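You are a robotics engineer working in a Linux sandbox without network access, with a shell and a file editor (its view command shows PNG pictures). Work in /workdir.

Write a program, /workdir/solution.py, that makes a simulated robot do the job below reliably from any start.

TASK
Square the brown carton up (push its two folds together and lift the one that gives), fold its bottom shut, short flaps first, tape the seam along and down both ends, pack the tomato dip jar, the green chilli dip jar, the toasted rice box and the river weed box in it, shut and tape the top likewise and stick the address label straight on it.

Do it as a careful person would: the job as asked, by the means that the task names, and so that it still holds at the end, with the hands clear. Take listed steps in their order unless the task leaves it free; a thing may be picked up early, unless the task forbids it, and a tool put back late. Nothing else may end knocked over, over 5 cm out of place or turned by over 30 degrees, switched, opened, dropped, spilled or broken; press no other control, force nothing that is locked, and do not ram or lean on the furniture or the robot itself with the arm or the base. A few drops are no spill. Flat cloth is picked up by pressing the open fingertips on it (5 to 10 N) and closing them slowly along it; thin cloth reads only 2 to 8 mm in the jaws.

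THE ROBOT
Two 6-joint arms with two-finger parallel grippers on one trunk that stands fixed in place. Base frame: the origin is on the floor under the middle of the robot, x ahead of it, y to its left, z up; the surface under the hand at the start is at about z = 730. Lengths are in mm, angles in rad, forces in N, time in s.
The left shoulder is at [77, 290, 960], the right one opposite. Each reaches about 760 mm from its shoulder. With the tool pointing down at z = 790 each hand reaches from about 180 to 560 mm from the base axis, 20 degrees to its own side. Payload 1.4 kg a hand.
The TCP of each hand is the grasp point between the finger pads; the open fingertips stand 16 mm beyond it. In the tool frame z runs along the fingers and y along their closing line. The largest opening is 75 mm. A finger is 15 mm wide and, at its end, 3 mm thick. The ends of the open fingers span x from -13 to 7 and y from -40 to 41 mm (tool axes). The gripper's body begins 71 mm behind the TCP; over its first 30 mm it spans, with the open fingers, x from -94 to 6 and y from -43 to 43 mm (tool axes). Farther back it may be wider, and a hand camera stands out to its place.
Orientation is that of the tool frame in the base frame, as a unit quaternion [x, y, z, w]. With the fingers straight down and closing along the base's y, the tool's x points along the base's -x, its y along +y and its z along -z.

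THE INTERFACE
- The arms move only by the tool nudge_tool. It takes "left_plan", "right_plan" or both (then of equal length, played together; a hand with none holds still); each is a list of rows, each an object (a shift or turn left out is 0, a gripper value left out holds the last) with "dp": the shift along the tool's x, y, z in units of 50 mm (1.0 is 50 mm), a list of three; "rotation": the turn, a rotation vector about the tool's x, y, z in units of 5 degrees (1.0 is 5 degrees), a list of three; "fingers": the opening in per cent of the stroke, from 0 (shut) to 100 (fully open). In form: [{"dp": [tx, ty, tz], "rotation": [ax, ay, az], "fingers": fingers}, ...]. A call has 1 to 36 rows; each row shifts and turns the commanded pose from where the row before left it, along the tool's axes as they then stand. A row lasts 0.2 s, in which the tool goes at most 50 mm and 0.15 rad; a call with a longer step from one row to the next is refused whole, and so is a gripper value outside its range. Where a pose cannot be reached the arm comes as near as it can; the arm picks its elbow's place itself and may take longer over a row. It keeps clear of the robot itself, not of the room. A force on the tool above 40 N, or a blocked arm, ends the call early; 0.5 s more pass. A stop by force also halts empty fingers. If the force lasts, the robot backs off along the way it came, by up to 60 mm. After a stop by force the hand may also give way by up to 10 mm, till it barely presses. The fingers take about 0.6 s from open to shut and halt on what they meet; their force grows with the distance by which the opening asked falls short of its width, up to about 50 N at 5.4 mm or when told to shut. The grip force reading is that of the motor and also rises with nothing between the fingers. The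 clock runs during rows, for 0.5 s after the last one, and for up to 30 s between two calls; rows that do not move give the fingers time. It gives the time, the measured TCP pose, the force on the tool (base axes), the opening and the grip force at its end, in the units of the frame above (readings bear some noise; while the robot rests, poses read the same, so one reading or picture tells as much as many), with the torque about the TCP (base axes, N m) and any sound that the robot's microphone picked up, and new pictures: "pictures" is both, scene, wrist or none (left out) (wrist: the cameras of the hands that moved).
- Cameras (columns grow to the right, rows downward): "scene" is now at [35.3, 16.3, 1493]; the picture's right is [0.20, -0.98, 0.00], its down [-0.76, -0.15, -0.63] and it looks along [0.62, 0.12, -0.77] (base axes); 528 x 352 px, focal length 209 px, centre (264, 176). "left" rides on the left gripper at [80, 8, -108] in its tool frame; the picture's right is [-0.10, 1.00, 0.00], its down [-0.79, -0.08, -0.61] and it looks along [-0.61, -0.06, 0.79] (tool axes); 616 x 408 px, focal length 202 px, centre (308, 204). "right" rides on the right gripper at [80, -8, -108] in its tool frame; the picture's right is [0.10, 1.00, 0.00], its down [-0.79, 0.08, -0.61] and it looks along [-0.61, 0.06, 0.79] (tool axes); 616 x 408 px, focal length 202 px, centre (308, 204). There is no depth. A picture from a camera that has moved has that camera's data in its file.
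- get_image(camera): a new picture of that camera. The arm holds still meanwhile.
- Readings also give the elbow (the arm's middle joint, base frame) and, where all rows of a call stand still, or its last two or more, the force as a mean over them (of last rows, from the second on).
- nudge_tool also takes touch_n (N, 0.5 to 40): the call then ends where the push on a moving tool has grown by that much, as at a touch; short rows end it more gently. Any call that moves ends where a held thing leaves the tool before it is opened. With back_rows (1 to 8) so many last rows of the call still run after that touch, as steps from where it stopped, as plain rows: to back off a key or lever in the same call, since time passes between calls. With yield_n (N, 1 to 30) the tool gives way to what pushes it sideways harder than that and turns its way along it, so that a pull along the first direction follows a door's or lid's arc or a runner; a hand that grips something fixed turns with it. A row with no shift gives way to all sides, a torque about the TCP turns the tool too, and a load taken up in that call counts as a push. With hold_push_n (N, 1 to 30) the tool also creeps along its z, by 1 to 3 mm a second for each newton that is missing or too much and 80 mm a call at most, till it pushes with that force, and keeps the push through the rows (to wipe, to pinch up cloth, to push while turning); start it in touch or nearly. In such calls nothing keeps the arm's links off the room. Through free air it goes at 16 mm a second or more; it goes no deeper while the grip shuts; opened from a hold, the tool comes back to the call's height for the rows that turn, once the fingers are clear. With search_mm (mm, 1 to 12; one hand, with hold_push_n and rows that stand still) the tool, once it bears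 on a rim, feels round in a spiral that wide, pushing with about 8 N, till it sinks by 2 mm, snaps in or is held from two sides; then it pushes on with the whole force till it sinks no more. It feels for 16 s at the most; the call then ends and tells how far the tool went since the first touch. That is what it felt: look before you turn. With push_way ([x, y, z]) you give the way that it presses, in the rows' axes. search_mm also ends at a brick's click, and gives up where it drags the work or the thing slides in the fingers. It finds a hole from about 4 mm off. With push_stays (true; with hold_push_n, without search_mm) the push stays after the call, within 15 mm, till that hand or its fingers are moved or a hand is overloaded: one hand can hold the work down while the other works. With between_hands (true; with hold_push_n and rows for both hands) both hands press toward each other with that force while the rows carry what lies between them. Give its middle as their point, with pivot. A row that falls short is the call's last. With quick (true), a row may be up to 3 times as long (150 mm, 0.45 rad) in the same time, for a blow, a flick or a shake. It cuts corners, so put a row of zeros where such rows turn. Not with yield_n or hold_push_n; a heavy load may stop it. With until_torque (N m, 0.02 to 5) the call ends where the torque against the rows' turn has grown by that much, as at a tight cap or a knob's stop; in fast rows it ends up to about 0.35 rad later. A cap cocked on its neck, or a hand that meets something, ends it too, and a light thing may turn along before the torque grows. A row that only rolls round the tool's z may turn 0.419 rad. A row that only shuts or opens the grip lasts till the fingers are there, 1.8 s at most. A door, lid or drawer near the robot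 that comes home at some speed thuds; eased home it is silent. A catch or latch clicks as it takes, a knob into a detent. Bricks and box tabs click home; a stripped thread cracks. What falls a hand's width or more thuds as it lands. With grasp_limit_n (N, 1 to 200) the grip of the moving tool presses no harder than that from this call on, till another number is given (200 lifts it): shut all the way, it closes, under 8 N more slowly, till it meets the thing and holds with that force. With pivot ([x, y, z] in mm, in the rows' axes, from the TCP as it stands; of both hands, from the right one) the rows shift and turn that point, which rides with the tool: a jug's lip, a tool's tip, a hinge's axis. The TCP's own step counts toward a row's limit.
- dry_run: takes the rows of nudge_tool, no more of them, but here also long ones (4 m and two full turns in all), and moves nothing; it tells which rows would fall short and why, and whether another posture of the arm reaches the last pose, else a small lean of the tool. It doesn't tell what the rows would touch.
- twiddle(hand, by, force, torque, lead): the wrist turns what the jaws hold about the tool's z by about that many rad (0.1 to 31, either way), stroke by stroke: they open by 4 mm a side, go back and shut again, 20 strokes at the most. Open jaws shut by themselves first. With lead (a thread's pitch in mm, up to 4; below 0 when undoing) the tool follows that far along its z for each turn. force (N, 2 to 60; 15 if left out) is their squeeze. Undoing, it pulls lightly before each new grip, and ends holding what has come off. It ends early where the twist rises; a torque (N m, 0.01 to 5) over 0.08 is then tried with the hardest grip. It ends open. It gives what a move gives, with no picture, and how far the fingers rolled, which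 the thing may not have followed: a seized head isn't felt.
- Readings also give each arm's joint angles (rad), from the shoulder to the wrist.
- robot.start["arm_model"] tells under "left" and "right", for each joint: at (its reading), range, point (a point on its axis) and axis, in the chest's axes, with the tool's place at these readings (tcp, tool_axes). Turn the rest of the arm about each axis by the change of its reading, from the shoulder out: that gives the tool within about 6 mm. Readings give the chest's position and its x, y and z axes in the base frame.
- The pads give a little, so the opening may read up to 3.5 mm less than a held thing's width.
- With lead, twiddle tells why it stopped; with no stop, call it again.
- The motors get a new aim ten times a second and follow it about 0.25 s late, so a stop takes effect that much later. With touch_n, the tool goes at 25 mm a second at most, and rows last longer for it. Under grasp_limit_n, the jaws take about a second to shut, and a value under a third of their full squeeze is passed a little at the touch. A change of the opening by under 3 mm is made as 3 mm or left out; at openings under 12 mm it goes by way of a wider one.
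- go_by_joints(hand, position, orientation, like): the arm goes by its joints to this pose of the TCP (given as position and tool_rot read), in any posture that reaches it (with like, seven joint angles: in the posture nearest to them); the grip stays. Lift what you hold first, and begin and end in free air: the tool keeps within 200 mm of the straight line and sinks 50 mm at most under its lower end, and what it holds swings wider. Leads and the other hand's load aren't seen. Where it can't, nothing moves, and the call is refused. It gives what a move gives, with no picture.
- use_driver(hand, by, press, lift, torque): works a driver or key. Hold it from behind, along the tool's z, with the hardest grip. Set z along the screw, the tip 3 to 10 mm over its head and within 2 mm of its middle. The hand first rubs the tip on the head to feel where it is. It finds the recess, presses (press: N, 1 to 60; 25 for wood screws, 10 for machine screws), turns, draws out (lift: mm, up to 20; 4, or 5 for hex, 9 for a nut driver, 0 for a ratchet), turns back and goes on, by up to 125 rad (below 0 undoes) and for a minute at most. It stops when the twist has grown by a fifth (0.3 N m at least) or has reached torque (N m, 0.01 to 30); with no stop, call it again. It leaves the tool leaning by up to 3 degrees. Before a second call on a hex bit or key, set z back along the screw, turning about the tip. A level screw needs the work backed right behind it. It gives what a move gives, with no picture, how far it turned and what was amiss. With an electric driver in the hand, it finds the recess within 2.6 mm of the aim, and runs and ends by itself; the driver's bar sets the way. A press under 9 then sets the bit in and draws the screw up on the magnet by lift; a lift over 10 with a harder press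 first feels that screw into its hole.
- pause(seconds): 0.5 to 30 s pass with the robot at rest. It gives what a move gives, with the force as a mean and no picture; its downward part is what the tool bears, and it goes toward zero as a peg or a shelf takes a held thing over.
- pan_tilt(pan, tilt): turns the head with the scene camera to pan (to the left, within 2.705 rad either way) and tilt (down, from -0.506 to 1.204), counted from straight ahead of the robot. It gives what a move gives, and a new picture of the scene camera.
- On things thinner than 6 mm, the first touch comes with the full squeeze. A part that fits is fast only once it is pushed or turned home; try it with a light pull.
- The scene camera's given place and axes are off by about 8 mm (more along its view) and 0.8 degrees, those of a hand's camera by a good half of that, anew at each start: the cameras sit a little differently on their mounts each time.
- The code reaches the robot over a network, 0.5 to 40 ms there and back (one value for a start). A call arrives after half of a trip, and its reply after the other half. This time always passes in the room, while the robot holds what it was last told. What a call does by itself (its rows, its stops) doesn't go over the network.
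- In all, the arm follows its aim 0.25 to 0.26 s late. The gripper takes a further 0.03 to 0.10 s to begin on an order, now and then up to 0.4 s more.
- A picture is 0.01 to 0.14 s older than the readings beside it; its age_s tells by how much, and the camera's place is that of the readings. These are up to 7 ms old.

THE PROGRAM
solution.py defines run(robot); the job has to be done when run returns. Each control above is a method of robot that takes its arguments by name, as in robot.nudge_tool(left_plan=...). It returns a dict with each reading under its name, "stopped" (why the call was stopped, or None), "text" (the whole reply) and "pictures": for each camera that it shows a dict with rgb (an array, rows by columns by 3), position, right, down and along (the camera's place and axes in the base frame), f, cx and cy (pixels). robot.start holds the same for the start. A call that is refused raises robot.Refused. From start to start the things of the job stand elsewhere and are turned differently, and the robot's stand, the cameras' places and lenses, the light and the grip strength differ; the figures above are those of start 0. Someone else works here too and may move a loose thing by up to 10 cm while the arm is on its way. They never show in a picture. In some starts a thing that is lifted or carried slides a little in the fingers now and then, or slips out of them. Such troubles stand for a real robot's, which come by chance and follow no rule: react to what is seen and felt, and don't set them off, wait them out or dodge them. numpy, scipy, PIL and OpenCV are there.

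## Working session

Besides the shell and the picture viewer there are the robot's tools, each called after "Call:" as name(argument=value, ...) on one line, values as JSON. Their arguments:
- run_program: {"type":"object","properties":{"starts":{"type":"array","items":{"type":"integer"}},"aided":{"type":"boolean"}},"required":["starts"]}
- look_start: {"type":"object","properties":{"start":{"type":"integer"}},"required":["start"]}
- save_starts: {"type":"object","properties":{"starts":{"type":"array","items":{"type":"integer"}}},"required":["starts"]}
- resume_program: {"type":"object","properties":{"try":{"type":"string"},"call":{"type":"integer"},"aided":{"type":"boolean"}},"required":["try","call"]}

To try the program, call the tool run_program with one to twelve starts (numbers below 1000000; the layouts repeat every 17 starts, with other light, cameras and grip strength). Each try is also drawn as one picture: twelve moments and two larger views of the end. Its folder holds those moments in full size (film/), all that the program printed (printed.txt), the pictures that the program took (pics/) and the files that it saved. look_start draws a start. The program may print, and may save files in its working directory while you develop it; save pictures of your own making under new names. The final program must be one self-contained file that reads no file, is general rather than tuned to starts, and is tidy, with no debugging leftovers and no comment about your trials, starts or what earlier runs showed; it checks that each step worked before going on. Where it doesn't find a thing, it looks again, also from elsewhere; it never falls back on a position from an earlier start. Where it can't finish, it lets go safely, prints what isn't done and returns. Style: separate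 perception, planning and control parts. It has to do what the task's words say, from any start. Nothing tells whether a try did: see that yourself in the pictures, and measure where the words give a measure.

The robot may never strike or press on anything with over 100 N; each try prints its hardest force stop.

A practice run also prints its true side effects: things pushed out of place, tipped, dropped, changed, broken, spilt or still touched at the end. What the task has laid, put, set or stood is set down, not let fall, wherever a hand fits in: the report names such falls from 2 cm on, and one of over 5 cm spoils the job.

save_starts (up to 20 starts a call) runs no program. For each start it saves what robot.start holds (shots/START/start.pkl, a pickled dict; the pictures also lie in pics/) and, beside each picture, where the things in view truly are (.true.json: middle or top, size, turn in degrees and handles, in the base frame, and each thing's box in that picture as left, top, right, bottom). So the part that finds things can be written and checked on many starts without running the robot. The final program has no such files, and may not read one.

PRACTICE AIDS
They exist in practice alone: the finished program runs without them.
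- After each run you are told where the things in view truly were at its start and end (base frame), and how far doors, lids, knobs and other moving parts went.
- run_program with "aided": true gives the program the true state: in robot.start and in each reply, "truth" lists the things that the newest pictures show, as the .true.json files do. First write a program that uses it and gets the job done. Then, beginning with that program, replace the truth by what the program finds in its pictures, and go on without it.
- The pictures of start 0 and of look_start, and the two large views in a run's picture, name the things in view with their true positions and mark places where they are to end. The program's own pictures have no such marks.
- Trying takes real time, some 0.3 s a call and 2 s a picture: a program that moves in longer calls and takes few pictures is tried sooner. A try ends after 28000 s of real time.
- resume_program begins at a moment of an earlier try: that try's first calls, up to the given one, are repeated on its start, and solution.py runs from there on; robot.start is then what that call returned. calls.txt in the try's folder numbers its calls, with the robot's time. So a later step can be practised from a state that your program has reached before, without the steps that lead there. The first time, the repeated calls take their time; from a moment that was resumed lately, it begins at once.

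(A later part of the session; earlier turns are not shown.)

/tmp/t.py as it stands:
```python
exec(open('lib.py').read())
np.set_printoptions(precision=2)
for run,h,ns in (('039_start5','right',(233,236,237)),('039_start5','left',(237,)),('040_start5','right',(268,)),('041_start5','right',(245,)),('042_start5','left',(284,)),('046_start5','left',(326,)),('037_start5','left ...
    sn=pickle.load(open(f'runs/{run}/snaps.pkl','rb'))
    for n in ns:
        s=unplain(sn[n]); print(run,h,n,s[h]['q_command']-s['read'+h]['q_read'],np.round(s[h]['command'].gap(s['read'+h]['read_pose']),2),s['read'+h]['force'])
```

```bash
cd /workdir && cat src/35_plans.py | grep -v '^\s*$'
```

```text
class Touch:
    """A fingertip on a point of a thing. The point is in the thing's frame, the tool's R in the room's."""
    def __init__(self, point, R, tip):
        self.point, self.R, self.tip = point, R, tip
    def pose(self, frame, shift=0):
        return tip_pose(frame(self.point) + shift, self.R, self.tip)
class Hold:
    """A grip on a thing: the tool's pose in the thing's frame, and the opening and the length of the way in."""
    def __init__(self, arm, pose, opening, way_in):
        self.arm, self.pose, self.opening, self.way_in = arm, pose, opening, way_in
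    def hover(self, frame):
        return (frame * self.pose).backed(self.way_in)
    def settled(self, part):
        """The grip after the thing has turned some part of the way to lie flush between the pads."""
        closing = self.pose.R[:, 1]
        turn = cross(closing, unit(closing * (1, 1, 0)))
        return Pose(self.pose.p, exp_rot(part * turn) @ self.pose.R)
def aims(arm, point, pitches, swings=range(-45, 46, 15), rolls=range(-120, 121, 20)):
    """Orientations of a tool near a point, counted from the plane that the arm works in."""
    pitch, swing, roll = grid(pitches, swings, rolls)
    return down(heading(point - arm.model.chain.base), pitch) @ rx(swing) @ rz(roll)
def slipperiness(R, way):
    """A cost for pushing along a way with the fingers' smooth back edge."""
    return 4 * np.maximum(0, -0.05 - apply(np.swapaxes(R, -1, -2), way)[..., 0])
def slide(start, goal, part, haste=1.0):
    """Poses part of the way along the table from a start to goals. Haste lets the shift outrun the turn."""
    turn = wrap(heading(goal.R[..., 0]) - heading(start.R[:, 0]))
    return Pose(start.p + (goal.p - start.p) * np.minimum(1, part * haste)[..., None], rz(part * turn) @ start.R)
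class Planner:
    """Chooses places for things, and ways for the hands that are within reach and free."""
    FAR_ROOM = block((545, 900), (-700, -10), (TABLE, TABLE + 200))
    PARKS = {"left": Pose((230, 430, 1000), down(20, 20)), "right": Pose((130, -560, 1000), down(-70, 20))}
    def __init__(self, world, left, right):
        self.world, self.left, self.right = world, left, right
    def other(self, arm):
        return self.left if arm is self.right else self.right
    def space(self, arm, opening=None, put=(), touch=(), skip=(), other="as it is", **options):
        """An arm's room, with some things put elsewhere, some to be touched and some left out."""
        things = {**self.world.things, **{thing.name: thing for thing in put}}
        left_out = [*skip, *[thing.name for thing in touch]]
        return Space(arm.model, arm.opening if opening is None else opening,
                     [solid for name, thing in things.items() if name not in left_out for solid in thing.solids()],
                     [solid for thing in touch for solid in thing.solids()],
                     self.other(arm).balls() if isinstance(other, str) else other, arm.held, **options)
    def lookouts(self, arm, point, count, distances, room):
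        """Postures from which a hand's camera sees a point, as unlike each other as can be."""
        random, n = np.random.default_rng(0), 1500 + 400 * count
        eye = point + unit(np.column_stack([random.uniform(-1.3, 0.4, n), random.uniform(-1.3, 1.3, n), np.ones(n)])
                           ) * random.uniform(*distances, (n, 1))
        R = axes(point - eye, vec(1, 0.01, 0.02)) @ rz(random.uniform(0, 360, n)) @ rx(-random.uniform(10, 28, n))
        demand = Demand(self.space(arm), [Pose(eye, R) * arm.model.mount().inverse()], room, 0.15)
        q = demand.q[demand.suppleness >= 1, 0][demand.roominess(demand.suppleness >= 1) >= 1]
        if not len(q):
            raise Trouble("no place to look from was found")
        weights = vec(1.5, 1.5, 1.5, 1, 1, 0.6)
        picks = [np.argmin(norm((q - (arm.q_goal if count == 1 else q.mean(0))) * weights))]
        while len(picks) < count:
            picks.append(np.argmax(norm((q[:, None] - q[picks]) * weights).min(1)))
        return list(q[picks])
    def press(self, arm, point, frames, space):
        """A shut fingertip that presses down on a point of a thing, in each of the thing's frames."""
        R = aims(arm, frames[0](point), range(0, 81, 10))
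        touch = Touch(point, R, foremost(R, -Z))
        poses = [touch.pose(frames[0], 30 * Z)] + [touch.pose(frame) for frame in frames]
        cost = 0.8 * (1 + R[:, 2, 2]) + slipperiness(R, -Z)
        return [(Touch(point, R[row], touch.tip[row]), score) for row, score in ranked([Demand(space, poses, 10)], cost)]
    # ---------------------------------------------------------------- places for the carton
    def work_place(self):
        """Where the carton stands for the work: x runs along it to the right, y away from the robot."""
        x, y, yaw = grid(range(400, 580, 10), range(-260, -80, 10), (-46, -52, -58))
        places = on_table(x, y, yaw)[:, None]
        foot = places(np.column_stack(grid((-108, 0, 108), (-78, 78), (20,))))
        sweep = places(np.column_stack(grid((-128, 0, 128), (-90, 40, 160), (20,))))
        fixed = self.world.solids("table", "carton", *[good.name for good in GOODS])
        cost = np.hypot(x - 480, y + 160) + np.abs(yaw + 52) * 2
        cost += 4 * np.maximum(0, 15 - self.world.table.inset(foot).min(1))
        cost += 2 * np.maximum(0, 25 - distance(fixed, sweep).min(1))
        return places[np.argmin(cost), 0]
    def work_room(self, place):
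        """The room that goods have to leave free for the standing carton, and for taking up the gun."""
        return [block((-128, 128), (-100, 170), (0, 200)).placed(place),
                block((-230, 130), (-150, 130), (0, 200)).placed(self.world["tape gun"].pose)]
    @staticmethod
    def flat_frame(carton_pose):
        """The frame on the table under the flat carton's middle."""
        return carton_pose.moved(75 * carton_pose.R[..., 0] + (TABLE - carton_pose.p[..., 2:]) * Z)
    FOLD_HEIGHTS = {-1: 3.0, 1: 9.0}
    FOLD_WAYS = {-1: ((-192, 30), (-192, 3), (-180, 3), (-205, 25), (-280, 100)),
                 1: ((192, 30), (192, 9), (135, 110), (10, 150), (10, 60))}
    @staticmethod
    def fold_tool(frame, side, pitch, x, z, height=None):
        """A waypoint with a fingertip's corner before the left (-1) or the right (1) fold.
        The hand leans, and is so far open that the corner is at that height while the other finger is on the table."""
        R = rx(pitch) @ rz(-6 * side) @ axes(vec(-side * sin(24), 0, -cos(24)), -Y)
        opening = np.max((height or Planner.FOLD_HEIGHTS[side]) / np.abs(R[..., 2, 1])) - 6
        opening *= opening > 3
        corner = vec(6.5, side * (opening / 2 + 3), 16)
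        return Go(frame * tip_pose(vec(x, -10, z), R, corner), opening, at=corner)
    def squaring_room(self):
        """The room that the carton and the hands need while it is squared, in the flat frame."""
        legs = [self.fold_tool(Pose(), side, pitch, *place)
                for side, way in self.FOLD_WAYS.items() for place in way for pitch in (0, 8)]
        balls = np.vstack([Cloud(hand_balls(leg.opening) + (0, 0, 0, 10)).placed(leg.to).balls for leg in legs])
        return [block((-188, 188), (-131, 131), (0, 200)), block((-250, 0), (-131, 131), (60, 200)),
                Cloud(balls[balls[:, 2] - balls[:, 3] < 80])]
    @staticmethod
    def swept_room(start, goal, haste):
        """The room that the flat carton sweeps on its way."""
        return [block((-188, 188), (-131, 131), (0, 200)).placed(slide(start, goal, np.array(part), haste))
                for part in np.linspace(0.1, 1, 10)]
    def fold_demands(self, frames, pitches, skip):
        return [Demand(self.space(arm, 8 + 8 * side, touch=[World.TOP], skip=skip, other=None, free_balls=FINGER_BALLS),
                       [self.fold_tool(frames, side, pitch, *place).to for place in self.FOLD_WAYS[side]], 10, 0.15)
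                for arm, side, pitch in zip((self.left, self.right), (-1, 1), pitches)]
    @staticmethod
    def flap_room(frame):
        """How much farther from the robot the carton lies than a hand needs to get at its near flaps."""
        return frame.p[..., 0] - 402 - 1.5 * (heading(frame.R[..., 0]) + 90)
    def fold_pitches(self, frame):
        """How far each hand pitches forward to square the carton where it lies, or None if it cannot."""
        pitch_left, pitch_right = grid((0, 8, 16), (0, 8, 16))
        demands = self.fold_demands(frame, (pitch_left, pitch_right), ["carton"])
        if self.flap_room(frame) > 0 and self.world.table.inset(frame(vec((-200, -30, 0), (200, -30, 0)))).min() > 0:
            for row, score in ranked(demands, (pitch_left + pitch_right) / 100):
                if score > 0.25:
                    return pitch_left[row], pitch_right[row]
        return None
    def squaring_place(self):
        """The flat frame at which to square the carton, and the haste of the way there."""
        carton, goods = self.world["carton"], self.world.goods()
        start = self.flat_frame(carton.pose)
        x, y, yaw, haste, pitch = grid(range(380, 541, 15), range(-280, -59, 15), range(-111, -68, 7), (1, 3), (0, 8))
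        goals = on_table(x, y, yaw)
        outline = start.local(carton.pose(carton.outline()))
        fixed = self.world.solids("table", "carton", *[good.name for good in goods])
        rooms = self.squaring_room()
        room, gaps = np.full(len(x), 50.0), [good.gap(rooms, goals.inverse() * good.pose) for good in goods]
        for part in np.linspace(0.125, 1, 8):
            frames = slide(start, goals, part, haste)
            room = np.minimum(room, distance(fixed, frames[:, None](outline)).min(1) - min(15, 100 * part - 15))
            gaps = [np.minimum(gap, good.gap(rooms[:1], frames.inverse() * good.pose)) for gap, good in zip(gaps, goods)]
        inset = self.world.table.inset(goals[:, None](vec((-200, -50, 0), (200, -50, 0)))).min(1)
        length, angle = start.gap(goals)
        cost = length / 600 + angle / 4 + pitch / 60 + np.abs(yaw + 90) / 200 + haste / 100
        cost += np.maximum(0, -room) / 10 + np.maximum(0, 20 - inset) / 25
        cost += sum(0.3 * (gap < 0) + np.clip(8 - gap, 0, 8) / 80 for gap in gaps)
        demands = self.fold_demands(goals, (pitch, 0 * pitch), ["carton", *[good.name for good in goods]])
        for demand in demands:
            demand.room = 18
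        row = choose("square the carton", demands, np.where(self.flap_room(goals) > 6, cost, np.inf))
        return goals[row], haste[row]
    def carton_drag(self, start, goal):
        """A fingertip of each hand on the flat carton, to drag it from one flat frame to another."""
        frames = [slide(start, goal, np.array(part)) for part in (0, 0.5, 1)]
        carton, best = self.world["carton"], []
        points = np.column_stack(grid(range(-140, 141, 35), (-80, -40, 0, 40, 80), (8,)))
        places = np.array([frame(points) for frame in frames])
        points, places = (array[..., self.world.table.inset(places).min(0) > 20, :] for array in (points, places))
        first, second = (index.astype(int) for index in grid(range(len(points)), range(len(points))))
        reach = [norm((places - arm.model.chain.base)[..., :2]).max(0) for arm in (self.left, self.right)]
        cost = np.abs(norm(points[first] - points[second]) - 190) + 0.5 * norm(points[first] + points[second])
        cost += 0.5 * np.maximum(0, reach[0][first] - 480) + 0.5 * np.maximum(0, reach[1][second] - 480)
        cost += np.maximum(0, 140 - (places[:, first, 1] - places[:, second, 1]).min(0))
        for i in np.argsort(cost)[:6]:
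            room = {"touch": [World.TOP], "skip": [carton.name], "free_balls": FINGER_BALLS}
            for right, merit in self.press(self.right, points[second[i]], frames, self.space(self.right, 0, other=None, **room)):
                balls = self.right.balls([right.pose(frame) for frame in frames[:1] + frames], 0)
                for left, score in self.press(self.left, points[first[i]], frames, self.space(self.left, 0, other=balls, **room)):
                    best.append((min(merit, score) - cost[i] / 300, {self.left: left, self.right: right}))
        return best_of(best, "drag the carton")[0]
    # ---------------------------------------------------------------- holding the carton by a flap
    @staticmethod
    def flap_grips(along, slant, flip, depth=53.0):
        """Tool poses in a flap's frame, with the fingers astride it and pointing at its hinge but for a slant."""
        return Pose(np.stack(np.broadcast_arrays(along, depth, 0.0), -1), rz(slant) @ axes(-Y, X) @ rz(flip))
    @staticmethod
    def upending(carton, goal, part):
        """The carton on its way from lying to standing, with its lowest edge just clear of the table."""
        pose = carton.pose.towards(goal, part)
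        ends = [carton.HALF[1] if carton.flaps["front", end] > 45 else 123.5 for end in Carton.ENDS]
        lowest = pose(np.column_stack(grid((-108, 108), (-ends[0], ends[1]), (-78, 78))))[:, 2].min()
        return pose.moved((TABLE + min(25, 100 * part) - lowest) * Z)
    def stopovers(self, place):
        """The work place, and then other free places for the standing carton, the nearest first."""
        x, y, yaw = grid(range(-80, 41, 40), range(-60, 61, 40), (0, 25, 50))
        places = Pose(place.p + np.column_stack([x, y, 0 * x]), rz(yaw) @ place.R)
        foot = places[:, None](np.column_stack(grid((-108, -54, 0, 54, 108), (-78, 0, 78), (20,))))
        room = np.minimum(distance(self.world.solids("table", "carton"), foot) - 10, self.world.table.inset(foot) - 5).min(1)
        order = np.argsort(np.hypot(x, y) + 2 * yaw)
        return [place] + [places[i] for i in order if room[i] > 0]
    def upend(self, end, place):
        """How a hand takes the lying carton by its upper long flap to stand it with that end up.
        Returns the wall, the hold in the flap's frame, the flap's bend at the start, and the goal."""
        carton, options = self.world["carton"], []
        wall = max(("front", "back"), key=lambda name: carton.flap(name, end, 0).p[2])
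        along, slant, flip, bend = grid(range(-45, 46, 15), range(-70, 71, 10), (0, 180), (-12, -20, -28, -35))
        bend, grips = np.minimum(bend, carton.flaps[wall, end]), self.flap_grips(along, slant, flip)
        entry = Pose((carton.flap(wall, end) * grips).p, (carton.flap(wall, end, bend) * grips).R)
        for arm in (self.left, self.right):
            demand = Demand(self.space(arm, 70, other=None), [entry.backed(back) for back in (55, 25, 0)], 8, 0.15)
            found = ranked([demand], -bend / 150 + np.abs(along) / 300 + np.abs(slant) / 500, 120)
            rows, merit = np.array([row for row, _ in found], int), np.array([score for _, score in found])
            for k, stop in enumerate(self.stopovers(place)[:24] * bool(found)):
                goal = carton.standing(stop, end)
                way = [carton.at(self.upending(carton, goal, part)).flap(wall, end, bend[rows] * max(0, 1 - 3 * part))
                       * grips[rows] for part in (0, 0.17, 0.33, 0.67, 1)]
                final = carton.at(goal).flap(wall, end, 0) * grips[rows]
                demand = Demand(self.space(arm, 26, skip=[carton.name], other=None), way + [final, final.backed(60)], 12, 0.15)
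                options += [(score - 0.3 * (k > 0) - k / 200, Hold(arm, grips[rows[i]], 70, 55), bend[rows[i]], goal)
                            for i, score in ranked([demand], -merit)]
        return (wall, *best_of(options, "stand the carton up"))
    def shift(self, end, goal):
        """The wall and the hold by which to carry the standing carton by an upper flap to a goal."""
        carton, options = self.world["carton"], []
        along, slant, flip = grid((-30, 0, 30), range(-70, 71, 10), (0, 180))
        grips = self.flap_grips(along, slant, flip)
        for wall in Carton.HINGE:
            way = [carton.at(carton.pose.towards(goal, part)).flap(wall, end) * grips for part in (0, 0.5, 1)]
            for arm in (self.left, self.right) * bool(abs(carton.flaps[wall, end]) < 25):
                demands = [Demand(self.space(arm, 40, other=None), [way[0].backed(55), way[0]], 8),
                           Demand(self.space(arm, 40, skip=[carton.name], other=None),
                                  [pose.moved(20 * Z) for pose in way] + [way[-1].backed(55)])]
                options += [(score - 0.1 * (wall in ("left", "right")), wall, Hold(arm, grips[row], 40, 55))
                            for row, score in ranked(demands, np.abs(along) / 200 + np.abs(slant) / 500)]
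        return best_of(options, "carry the carton")
    # ---------------------------------------------------------------- the goods
    @staticmethod
    def good_grips(good):
        """Tool poses in a good's frame, and what each costs."""
        height = 2 * good.shape[0].half[2]
        if isinstance(good, Jar):
            yaw, pitch, along, lean = grid(range(0, 360, 15), (-30, -20, -10, 0, 15, 30, 45, 55, 62), (0,), (0,))
        else:
            yaw, pitch, along, lean = grid((90, 270), (-30, -20, -10, 0, 15, 30, 40, 48, 55), (-24, -12, 0, 12, 24),
                                           (-24, -12, 0, 12, 24))
        place = np.stack([0 * yaw, along, height - 4 + 0 * yaw], -1)
        return Pose(place, ry(lean) @ down(yaw, pitch)), np.abs(pitch) / 150 + np.abs(along) / 120 + np.abs(lean) / 30
    def picks(self, good, arm, count):
        """The best few holds of a hand on a good, each with its score."""
        grips, cost = self.good_grips(good)
        poses, found = good.pose * grips, []
        for opening, penalty in ((75, 0), (2 * good.shape[0].half[0] + 14, 0.1)):
            space = self.space(arm, opening, touch=[World.TOP], skip=[good.name], other=None)
            demand = Demand(space, [poses.backed(70), poses.backed(35), poses, poses.moved(30 * Z)], 10, 0.2)
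            lowest = poses.p[:, 2] + 16 * poses.R[:, 2, 2] - opening / 2 * np.abs(poses.R[:, 2, 1]) - TABLE
            found += [(Hold(arm, grips[row], opening, 70), score)
                      for row, score in ranked([demand], np.where(lowest > 3, cost + penalty, np.inf), count)]
        return sorted(found, key=lambda pair: -pair[1])[:count]
    def free_spots(self, good, rooms, better_not):
        """Poses on the table for a good, clear of all else and of some rooms, and what each costs."""
        table = self.world.table
        x, y, turn = grid(np.arange(34 - table.half[0], 120, 15), np.arange(table.half[1] - 34, -table.half[1], -15),
                          range(-90, 91, 30))
        spots = Pose(table.pose(np.column_stack([x, y, 0 * x])), rz(turn) @ good.pose.R)
        gap = np.minimum(good.gap(self.world.solids("table", good.name), spots) - 8, good.gap(rooms, spots) - 4)
        keep = (gap > 0) & (table.inset(spots[:, None](good.shape[0].vertices())).min(1) > 8)
        spots, gap = spots[keep], gap[keep]
        cost = norm(spots.p - good.pose.p) / 800 + np.maximum(0, 15 - gap) / 60 + np.abs(turn[keep]) / 900
        return spots, cost + 0.8 * (good.gap(better_not, spots) < 4)
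    def move_away(self, good, rooms, better_not=()):
        """A hold on a good and a pose for it outside some rooms, or None if no hand can take it there."""
        spots, costs = self.free_spots(good, rooms, better_not)
        best = []
        for arm in (self.left, self.right):
            for hold, merit in self.picks(good, arm, 5):
                poses = spots * hold.settled(0.5)
                space = self.space(arm, min(hold.opening, 64), touch=[World.TOP], skip=[good.name], other=None)
                demand = Demand(space, [poses.moved(30 * Z), poses, poses.backed(60)], 12, 0.3)
                best += [(score + merit, hold, spots[row]) for row, score in ranked([demand], costs)]
        return max(best, key=lambda option: option[0])[1:] if best else None
    def pull(self, packet):
        """A hand, its fingertip on a box that is too far away to be gripped, and the pose to drag the box to."""
        dx, dy = grid(range(-120, 121, 20), range(-120, 121, 20))
        shifts, solids, options = np.column_stack([dx, dy, 0 * dx]), self.world.solids("table", packet.name), []
        gap = np.min([packet.gap(solids, packet.pose.moved(part * shifts)) - 12 * part for part in (0.25, 0.5, 0.75, 1)], 0)
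        shifts = shifts[(gap > min(0, packet.gap(solids)) - 3) & (np.hypot(dx, dy) > 30)
                        & (self.world.table.inset(packet.pose.p + shifts) > 50)]
        for arm in (self.left, self.right):
            reach = norm((packet.pose.p + shifts - arm.model.chain.base)[:, :2])
            for i in np.argsort(reach)[:4]:
                point = packet.pose.local(packet.pose.p - 6 * unit(shifts[i])) + 2 * packet.shape[0].half[2] * Z
                goal, space = packet.pose.moved(shifts[i]), self.space(arm, 0, touch=[packet], other=None)
                options += [(score - reach[i] / 100, arm, touch, goal)
                            for touch, score in self.press(arm, point, [packet.pose, goal], space)]
        return best_of(options, f"reach the {packet.name}")
```

```bash
cd /workdir && grep -n -A22 '^FINGER' src/10_geometry.py | head -50; cat t.py; cat lib.py | grep -A12 'def planner\|def world\|def job'; cat src/45_eyes.py | grep -v '^\s*$'
```

```text
171:FINGERTIP = vec(0, 0, 16)
172-
173-
174-def finger_outline():
175-    """Points on the four long edges of the shut fingers, in the tool's frame; the tip's corners first."""
176-    z, back, side = grid(range(16, -40, -2), (0, 1), (1, -1))
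177-    x = np.where(back, np.interp(-z, (-16, 0, 20, 35, 45), (-13, -22, -42, -62, -94)), 6.5)
178-    return np.column_stack([x, side * np.interp(-z, (-16, 20, 55), (3, 10, 25)), z])
179-
180-
181:FINGER = finger_outline()
182-
183-
184-def foremost(R, way):
185-    """The corner of the shut fingertips that leads along a way."""
186-    return FINGER[np.argmax(apply(np.swapaxes(R, -1, -2), way) @ FINGER[:4].T, -1)]
187-
188-
189-def tip_pose(point, R, tip=FINGERTIP):
190-    """The tool pose that puts a point of the tool at a place."""
191-    return Pose(point - apply(R, tip), R)
192-
193-
194-class Chain:
195-    """An arm's kinematics as its motors tell them."""
196-    JOINTS = [0, 1, 3, 4, 5, 6]
197-    SHOULDER, UPPER, FORE, WRIST, HAND = 20.0, 264.0, vec(245, 0, 60), 74.0, vec(44, 0, 166.3)
198-    FOLDED_ELBOW = 2.55
199-    TOOL = np.array([[0.0, 0, 1], [0, 1, 0], [-1, 0, 0]])
200-
201-    def __init__(self, name, model):
202-        self.side = 1 if name == "right" else -1
203-        self.base = vec(60, -300 * self.side, 960)
from lib import *
def detail(P,carton,fo,target):
    o=[]; R=P.right
    for a in np.linspace(0,target,5):
        bent=carton.folded({(fo.wall,fo.end):a}); pose,push=fo.touch(carton,a); q,m=R.model.inverse(pose); cen,rad=body_balls(R.model,q,0)
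        d={k:(p.placed(carton.pose).distance(cen)-rad)[22*(k==(fo.wall,fo.end)):] for k,p in bent.panels().items()}; k=min(d,key=lambda k:d[k].min())
        o.append(f"{a:.0f}: m{m:.2f} {k[0][0]}{k[1][0]}#{d[k].argmin()} {d[k].min():.0f} sl{np.sqrt(max(0,push@push-1)):.1f}")
    return ' | '.join(o)
old=ClosingPlanner.fold
def f(self,carton,wall,end,target,*a):
    r=old(self,carton,wall,end,target,*a); print(end,wall,brief(r)); 
    if r: print('     ',detail(self,carton,r[0][0],target))
    return r
ClosingPlanner.fold=f
for s in (5,0):
  P=planner(s); place=P.work_place()
  for g in GOODS: del P.world.things[g.name]
  for end in ('bottom','top'):
    c=Carton(Pose(),88); c=c.at(c.standing(place,end))
    if end=='top': c=c.folded({(w,'bottom'):90 for w in Carton.HINGE})
    P.world.put(c)
    try: P.short_folds(end)
    except Trouble as e: print(e)
def job(run,mark):
    """a Job in the state of a run's mark, without a robot"""
    global RESUME
    RESUME=(glob.glob(f'/workdir/runs/{run}*')[0].split('/')[-1],mark)
    class R: start=None
    return DevJob(R())
def rect(v,F,xr,yr,z=0,sc=3,g=20):
    """picture of view v on plane z of frame F; x right, y up"""
    xs=np.arange(xr[0],xr[1],1/sc); ys=np.arange(yr[1],yr[0],-1/sc)
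    P=np.stack([*np.meshgrid(xs,ys),np.full((len(ys),len(xs)),z)],-1)
    uv=(v.project(F(P))[0]-.5).astype(np.float32)
    im=cv2.remap(np.ascontiguousarray(v.rgb[...,::-1]),uv[...,0],uv[...,1],cv2.INTER_CUBIC)
    if not g: return im
--
def world(s):
    w=World(); vars(w).update(unplain(pickle.load(open('/workdir/worlds.pkl','rb'))[s])); return w
def planner(s):
    st=pickle.load(open(f'/workdir/shots/{s}/start.pkl','rb')); L,R=Arm('left',st),Arm('right',st); ARMS.update(left=L,right=R)
    for a in (L,R): a.q_goal=a.model.inverse(Planner.PARKS[a.name])[0]
    return ClosingPlanner(world(s),L,R)
def topmap(w,extra=(),title='',k=.3,pts=()):
    def px(p): return np.stack([(380-p[...,1])*k,(860-p[...,0])*k],-1).astype(np.int32)
    im=np.full((int(760*k),int(1060*k),3),255,np.uint8)
    def poly(P,col,t=1): cv2.polylines(im,[cv2.convexHull(px(P))],True,col,t,cv2.LINE_AA)
    cv2.fillConvexPoly(im,cv2.convexHull(px(w.table.pose(np.c_[Solid.CORNERS[:,:2]*w.table.half,np.zeros(8)]))),(215,240,215))
    f,sp=w.table.leaflet; cv2.line(im,*[tuple(px(f((0,y,0))).tolist()) for y in(-sp/2,sp/2)],(0,0,0),2)
    for so in extra: poly(so.vertices(),(230,170,170))
    for n,t in w.things.items():
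        if n in('table','surroundings'): continue
class Eyes:
    """Takes pictures and keeps the world up to date with them."""
    HEAD = ((-0.25, 0.95), (0.3, 0.85), (-0.8, 1.0))
    def __init__(self, rig, world):
        self.rig, self.world = rig, world
    def screened(self, views, name):
        for view in views:
            view.screens = self.world.solids("table", "surroundings", "label feeder", name)
        return views
    def allowed(self, name):
        """A test for places at which a thing of that name may be."""
        others = self.world.solids("table", "surroundings", "carton", name)
        return lambda point: self.world.table.in_use(point) and (
            name == "address label" or distance(others, vec(*point[:2], TABLE + 20)) > 0)
    def search(self, view, thing):
        fit = search(self.screened([view], thing.name)[0], thing, self.allowed(thing.name))
        return fit and fit.thing
    def fit(self, views, thing, spread=leeway(10, 6), reach=20):
        """The thing near where it is thought to be, or None."""
        fit = Fit(self.screened(views, thing.name), thing, spread, reach)
        return fit if fit.quality > 0.6 and fit.count > 10 else None
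    def find(self, thing, *arms, spread=leeway(10, 6)):
        """A thing as some hands' cameras and the scene camera show it now, or None."""
        views = [self.rig.look(arm.name) for arm in arms]
        fit = self.fit(views, thing, spread) if views and not isinstance(thing, Carton) else None
        if fit is None or fit.count < 25:
            views.append(self.rig.look("scene"))
            fit = self.fit(views, thing, spread)
        for view in views[::-1] * (fit is None):
            guess = self.search(view, thing)
            fit = guess and self.fit(views, guess, spread)
            if fit:
                break
        return fit and self.world.put(fit.thing)
    def find_table(self):
        """Find the table and what can be seen on it. Returns the picture."""
        for pan, tilt in self.HEAD:
            self.rig.call("pan_tilt", pan=pan, tilt=tilt)
            view = self.rig.look("scene")
            try:
                self.world.set_table(Table(view))
            except Trouble:
                continue
            for kind in (Carton(), Gun(), Label(), *GOODS):
                self.discover(view, kind)
            return view
        raise Trouble("the table was not found")
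    def discover(self, view, kind):
        thing = self.search(view, kind)
        if isinstance(thing, Carton):
            thing = right_way_round(view, thing)
        if isinstance(thing, Label):
            thing = thing.at(thing.pose * Pose(R=rz(180 * (thing.pose.R[:, 1] @ self.world.table.pose.R[:, 0] < 0))))
            self.world.put(thing.feeder())
        return thing and self.world.put(thing)
    def calibrate(self, first, views):
        """Calibrate with the things that stayed put from a first scene picture to now. False if the carton did not."""
        last, things = self.rig.look("scene"), []
        for name in ("carton", "tape gun", "address label", *[good.name for good in GOODS]):
            fits = [name in self.world.things and self.fit([view], self.world[name]) for view in (first, last)]
            if all(fits) and np.all(np.less(fits[0].thing.pose.gap(fits[1].thing.pose), (4, 0.1))):
                things.append(self.world[name])
            elif name == "carton":
                return False
        views, before = [first, *views], first.pose
        first.screens = []
        if len(self.rig.calibration.fit(views, things[:1], 18)) < 0.6 * len(views):
            return False
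        for thing in things[1:]:
            thing.pose = Pose(first.at_height(first.project(thing.pose.p, before)[0], thing.pose.p[2]), thing.pose.R)
        for doubt in (5, 2):
            self.rig.calibration.fit(views, things, doubt)
        if "address label" in self.world.things:
            self.world.put(self.world["address label"].feeder())
        for arm in self.rig.arms.values():
            arm.q_goal = arm.model.true_joints(arm.q_command)
        return True
```

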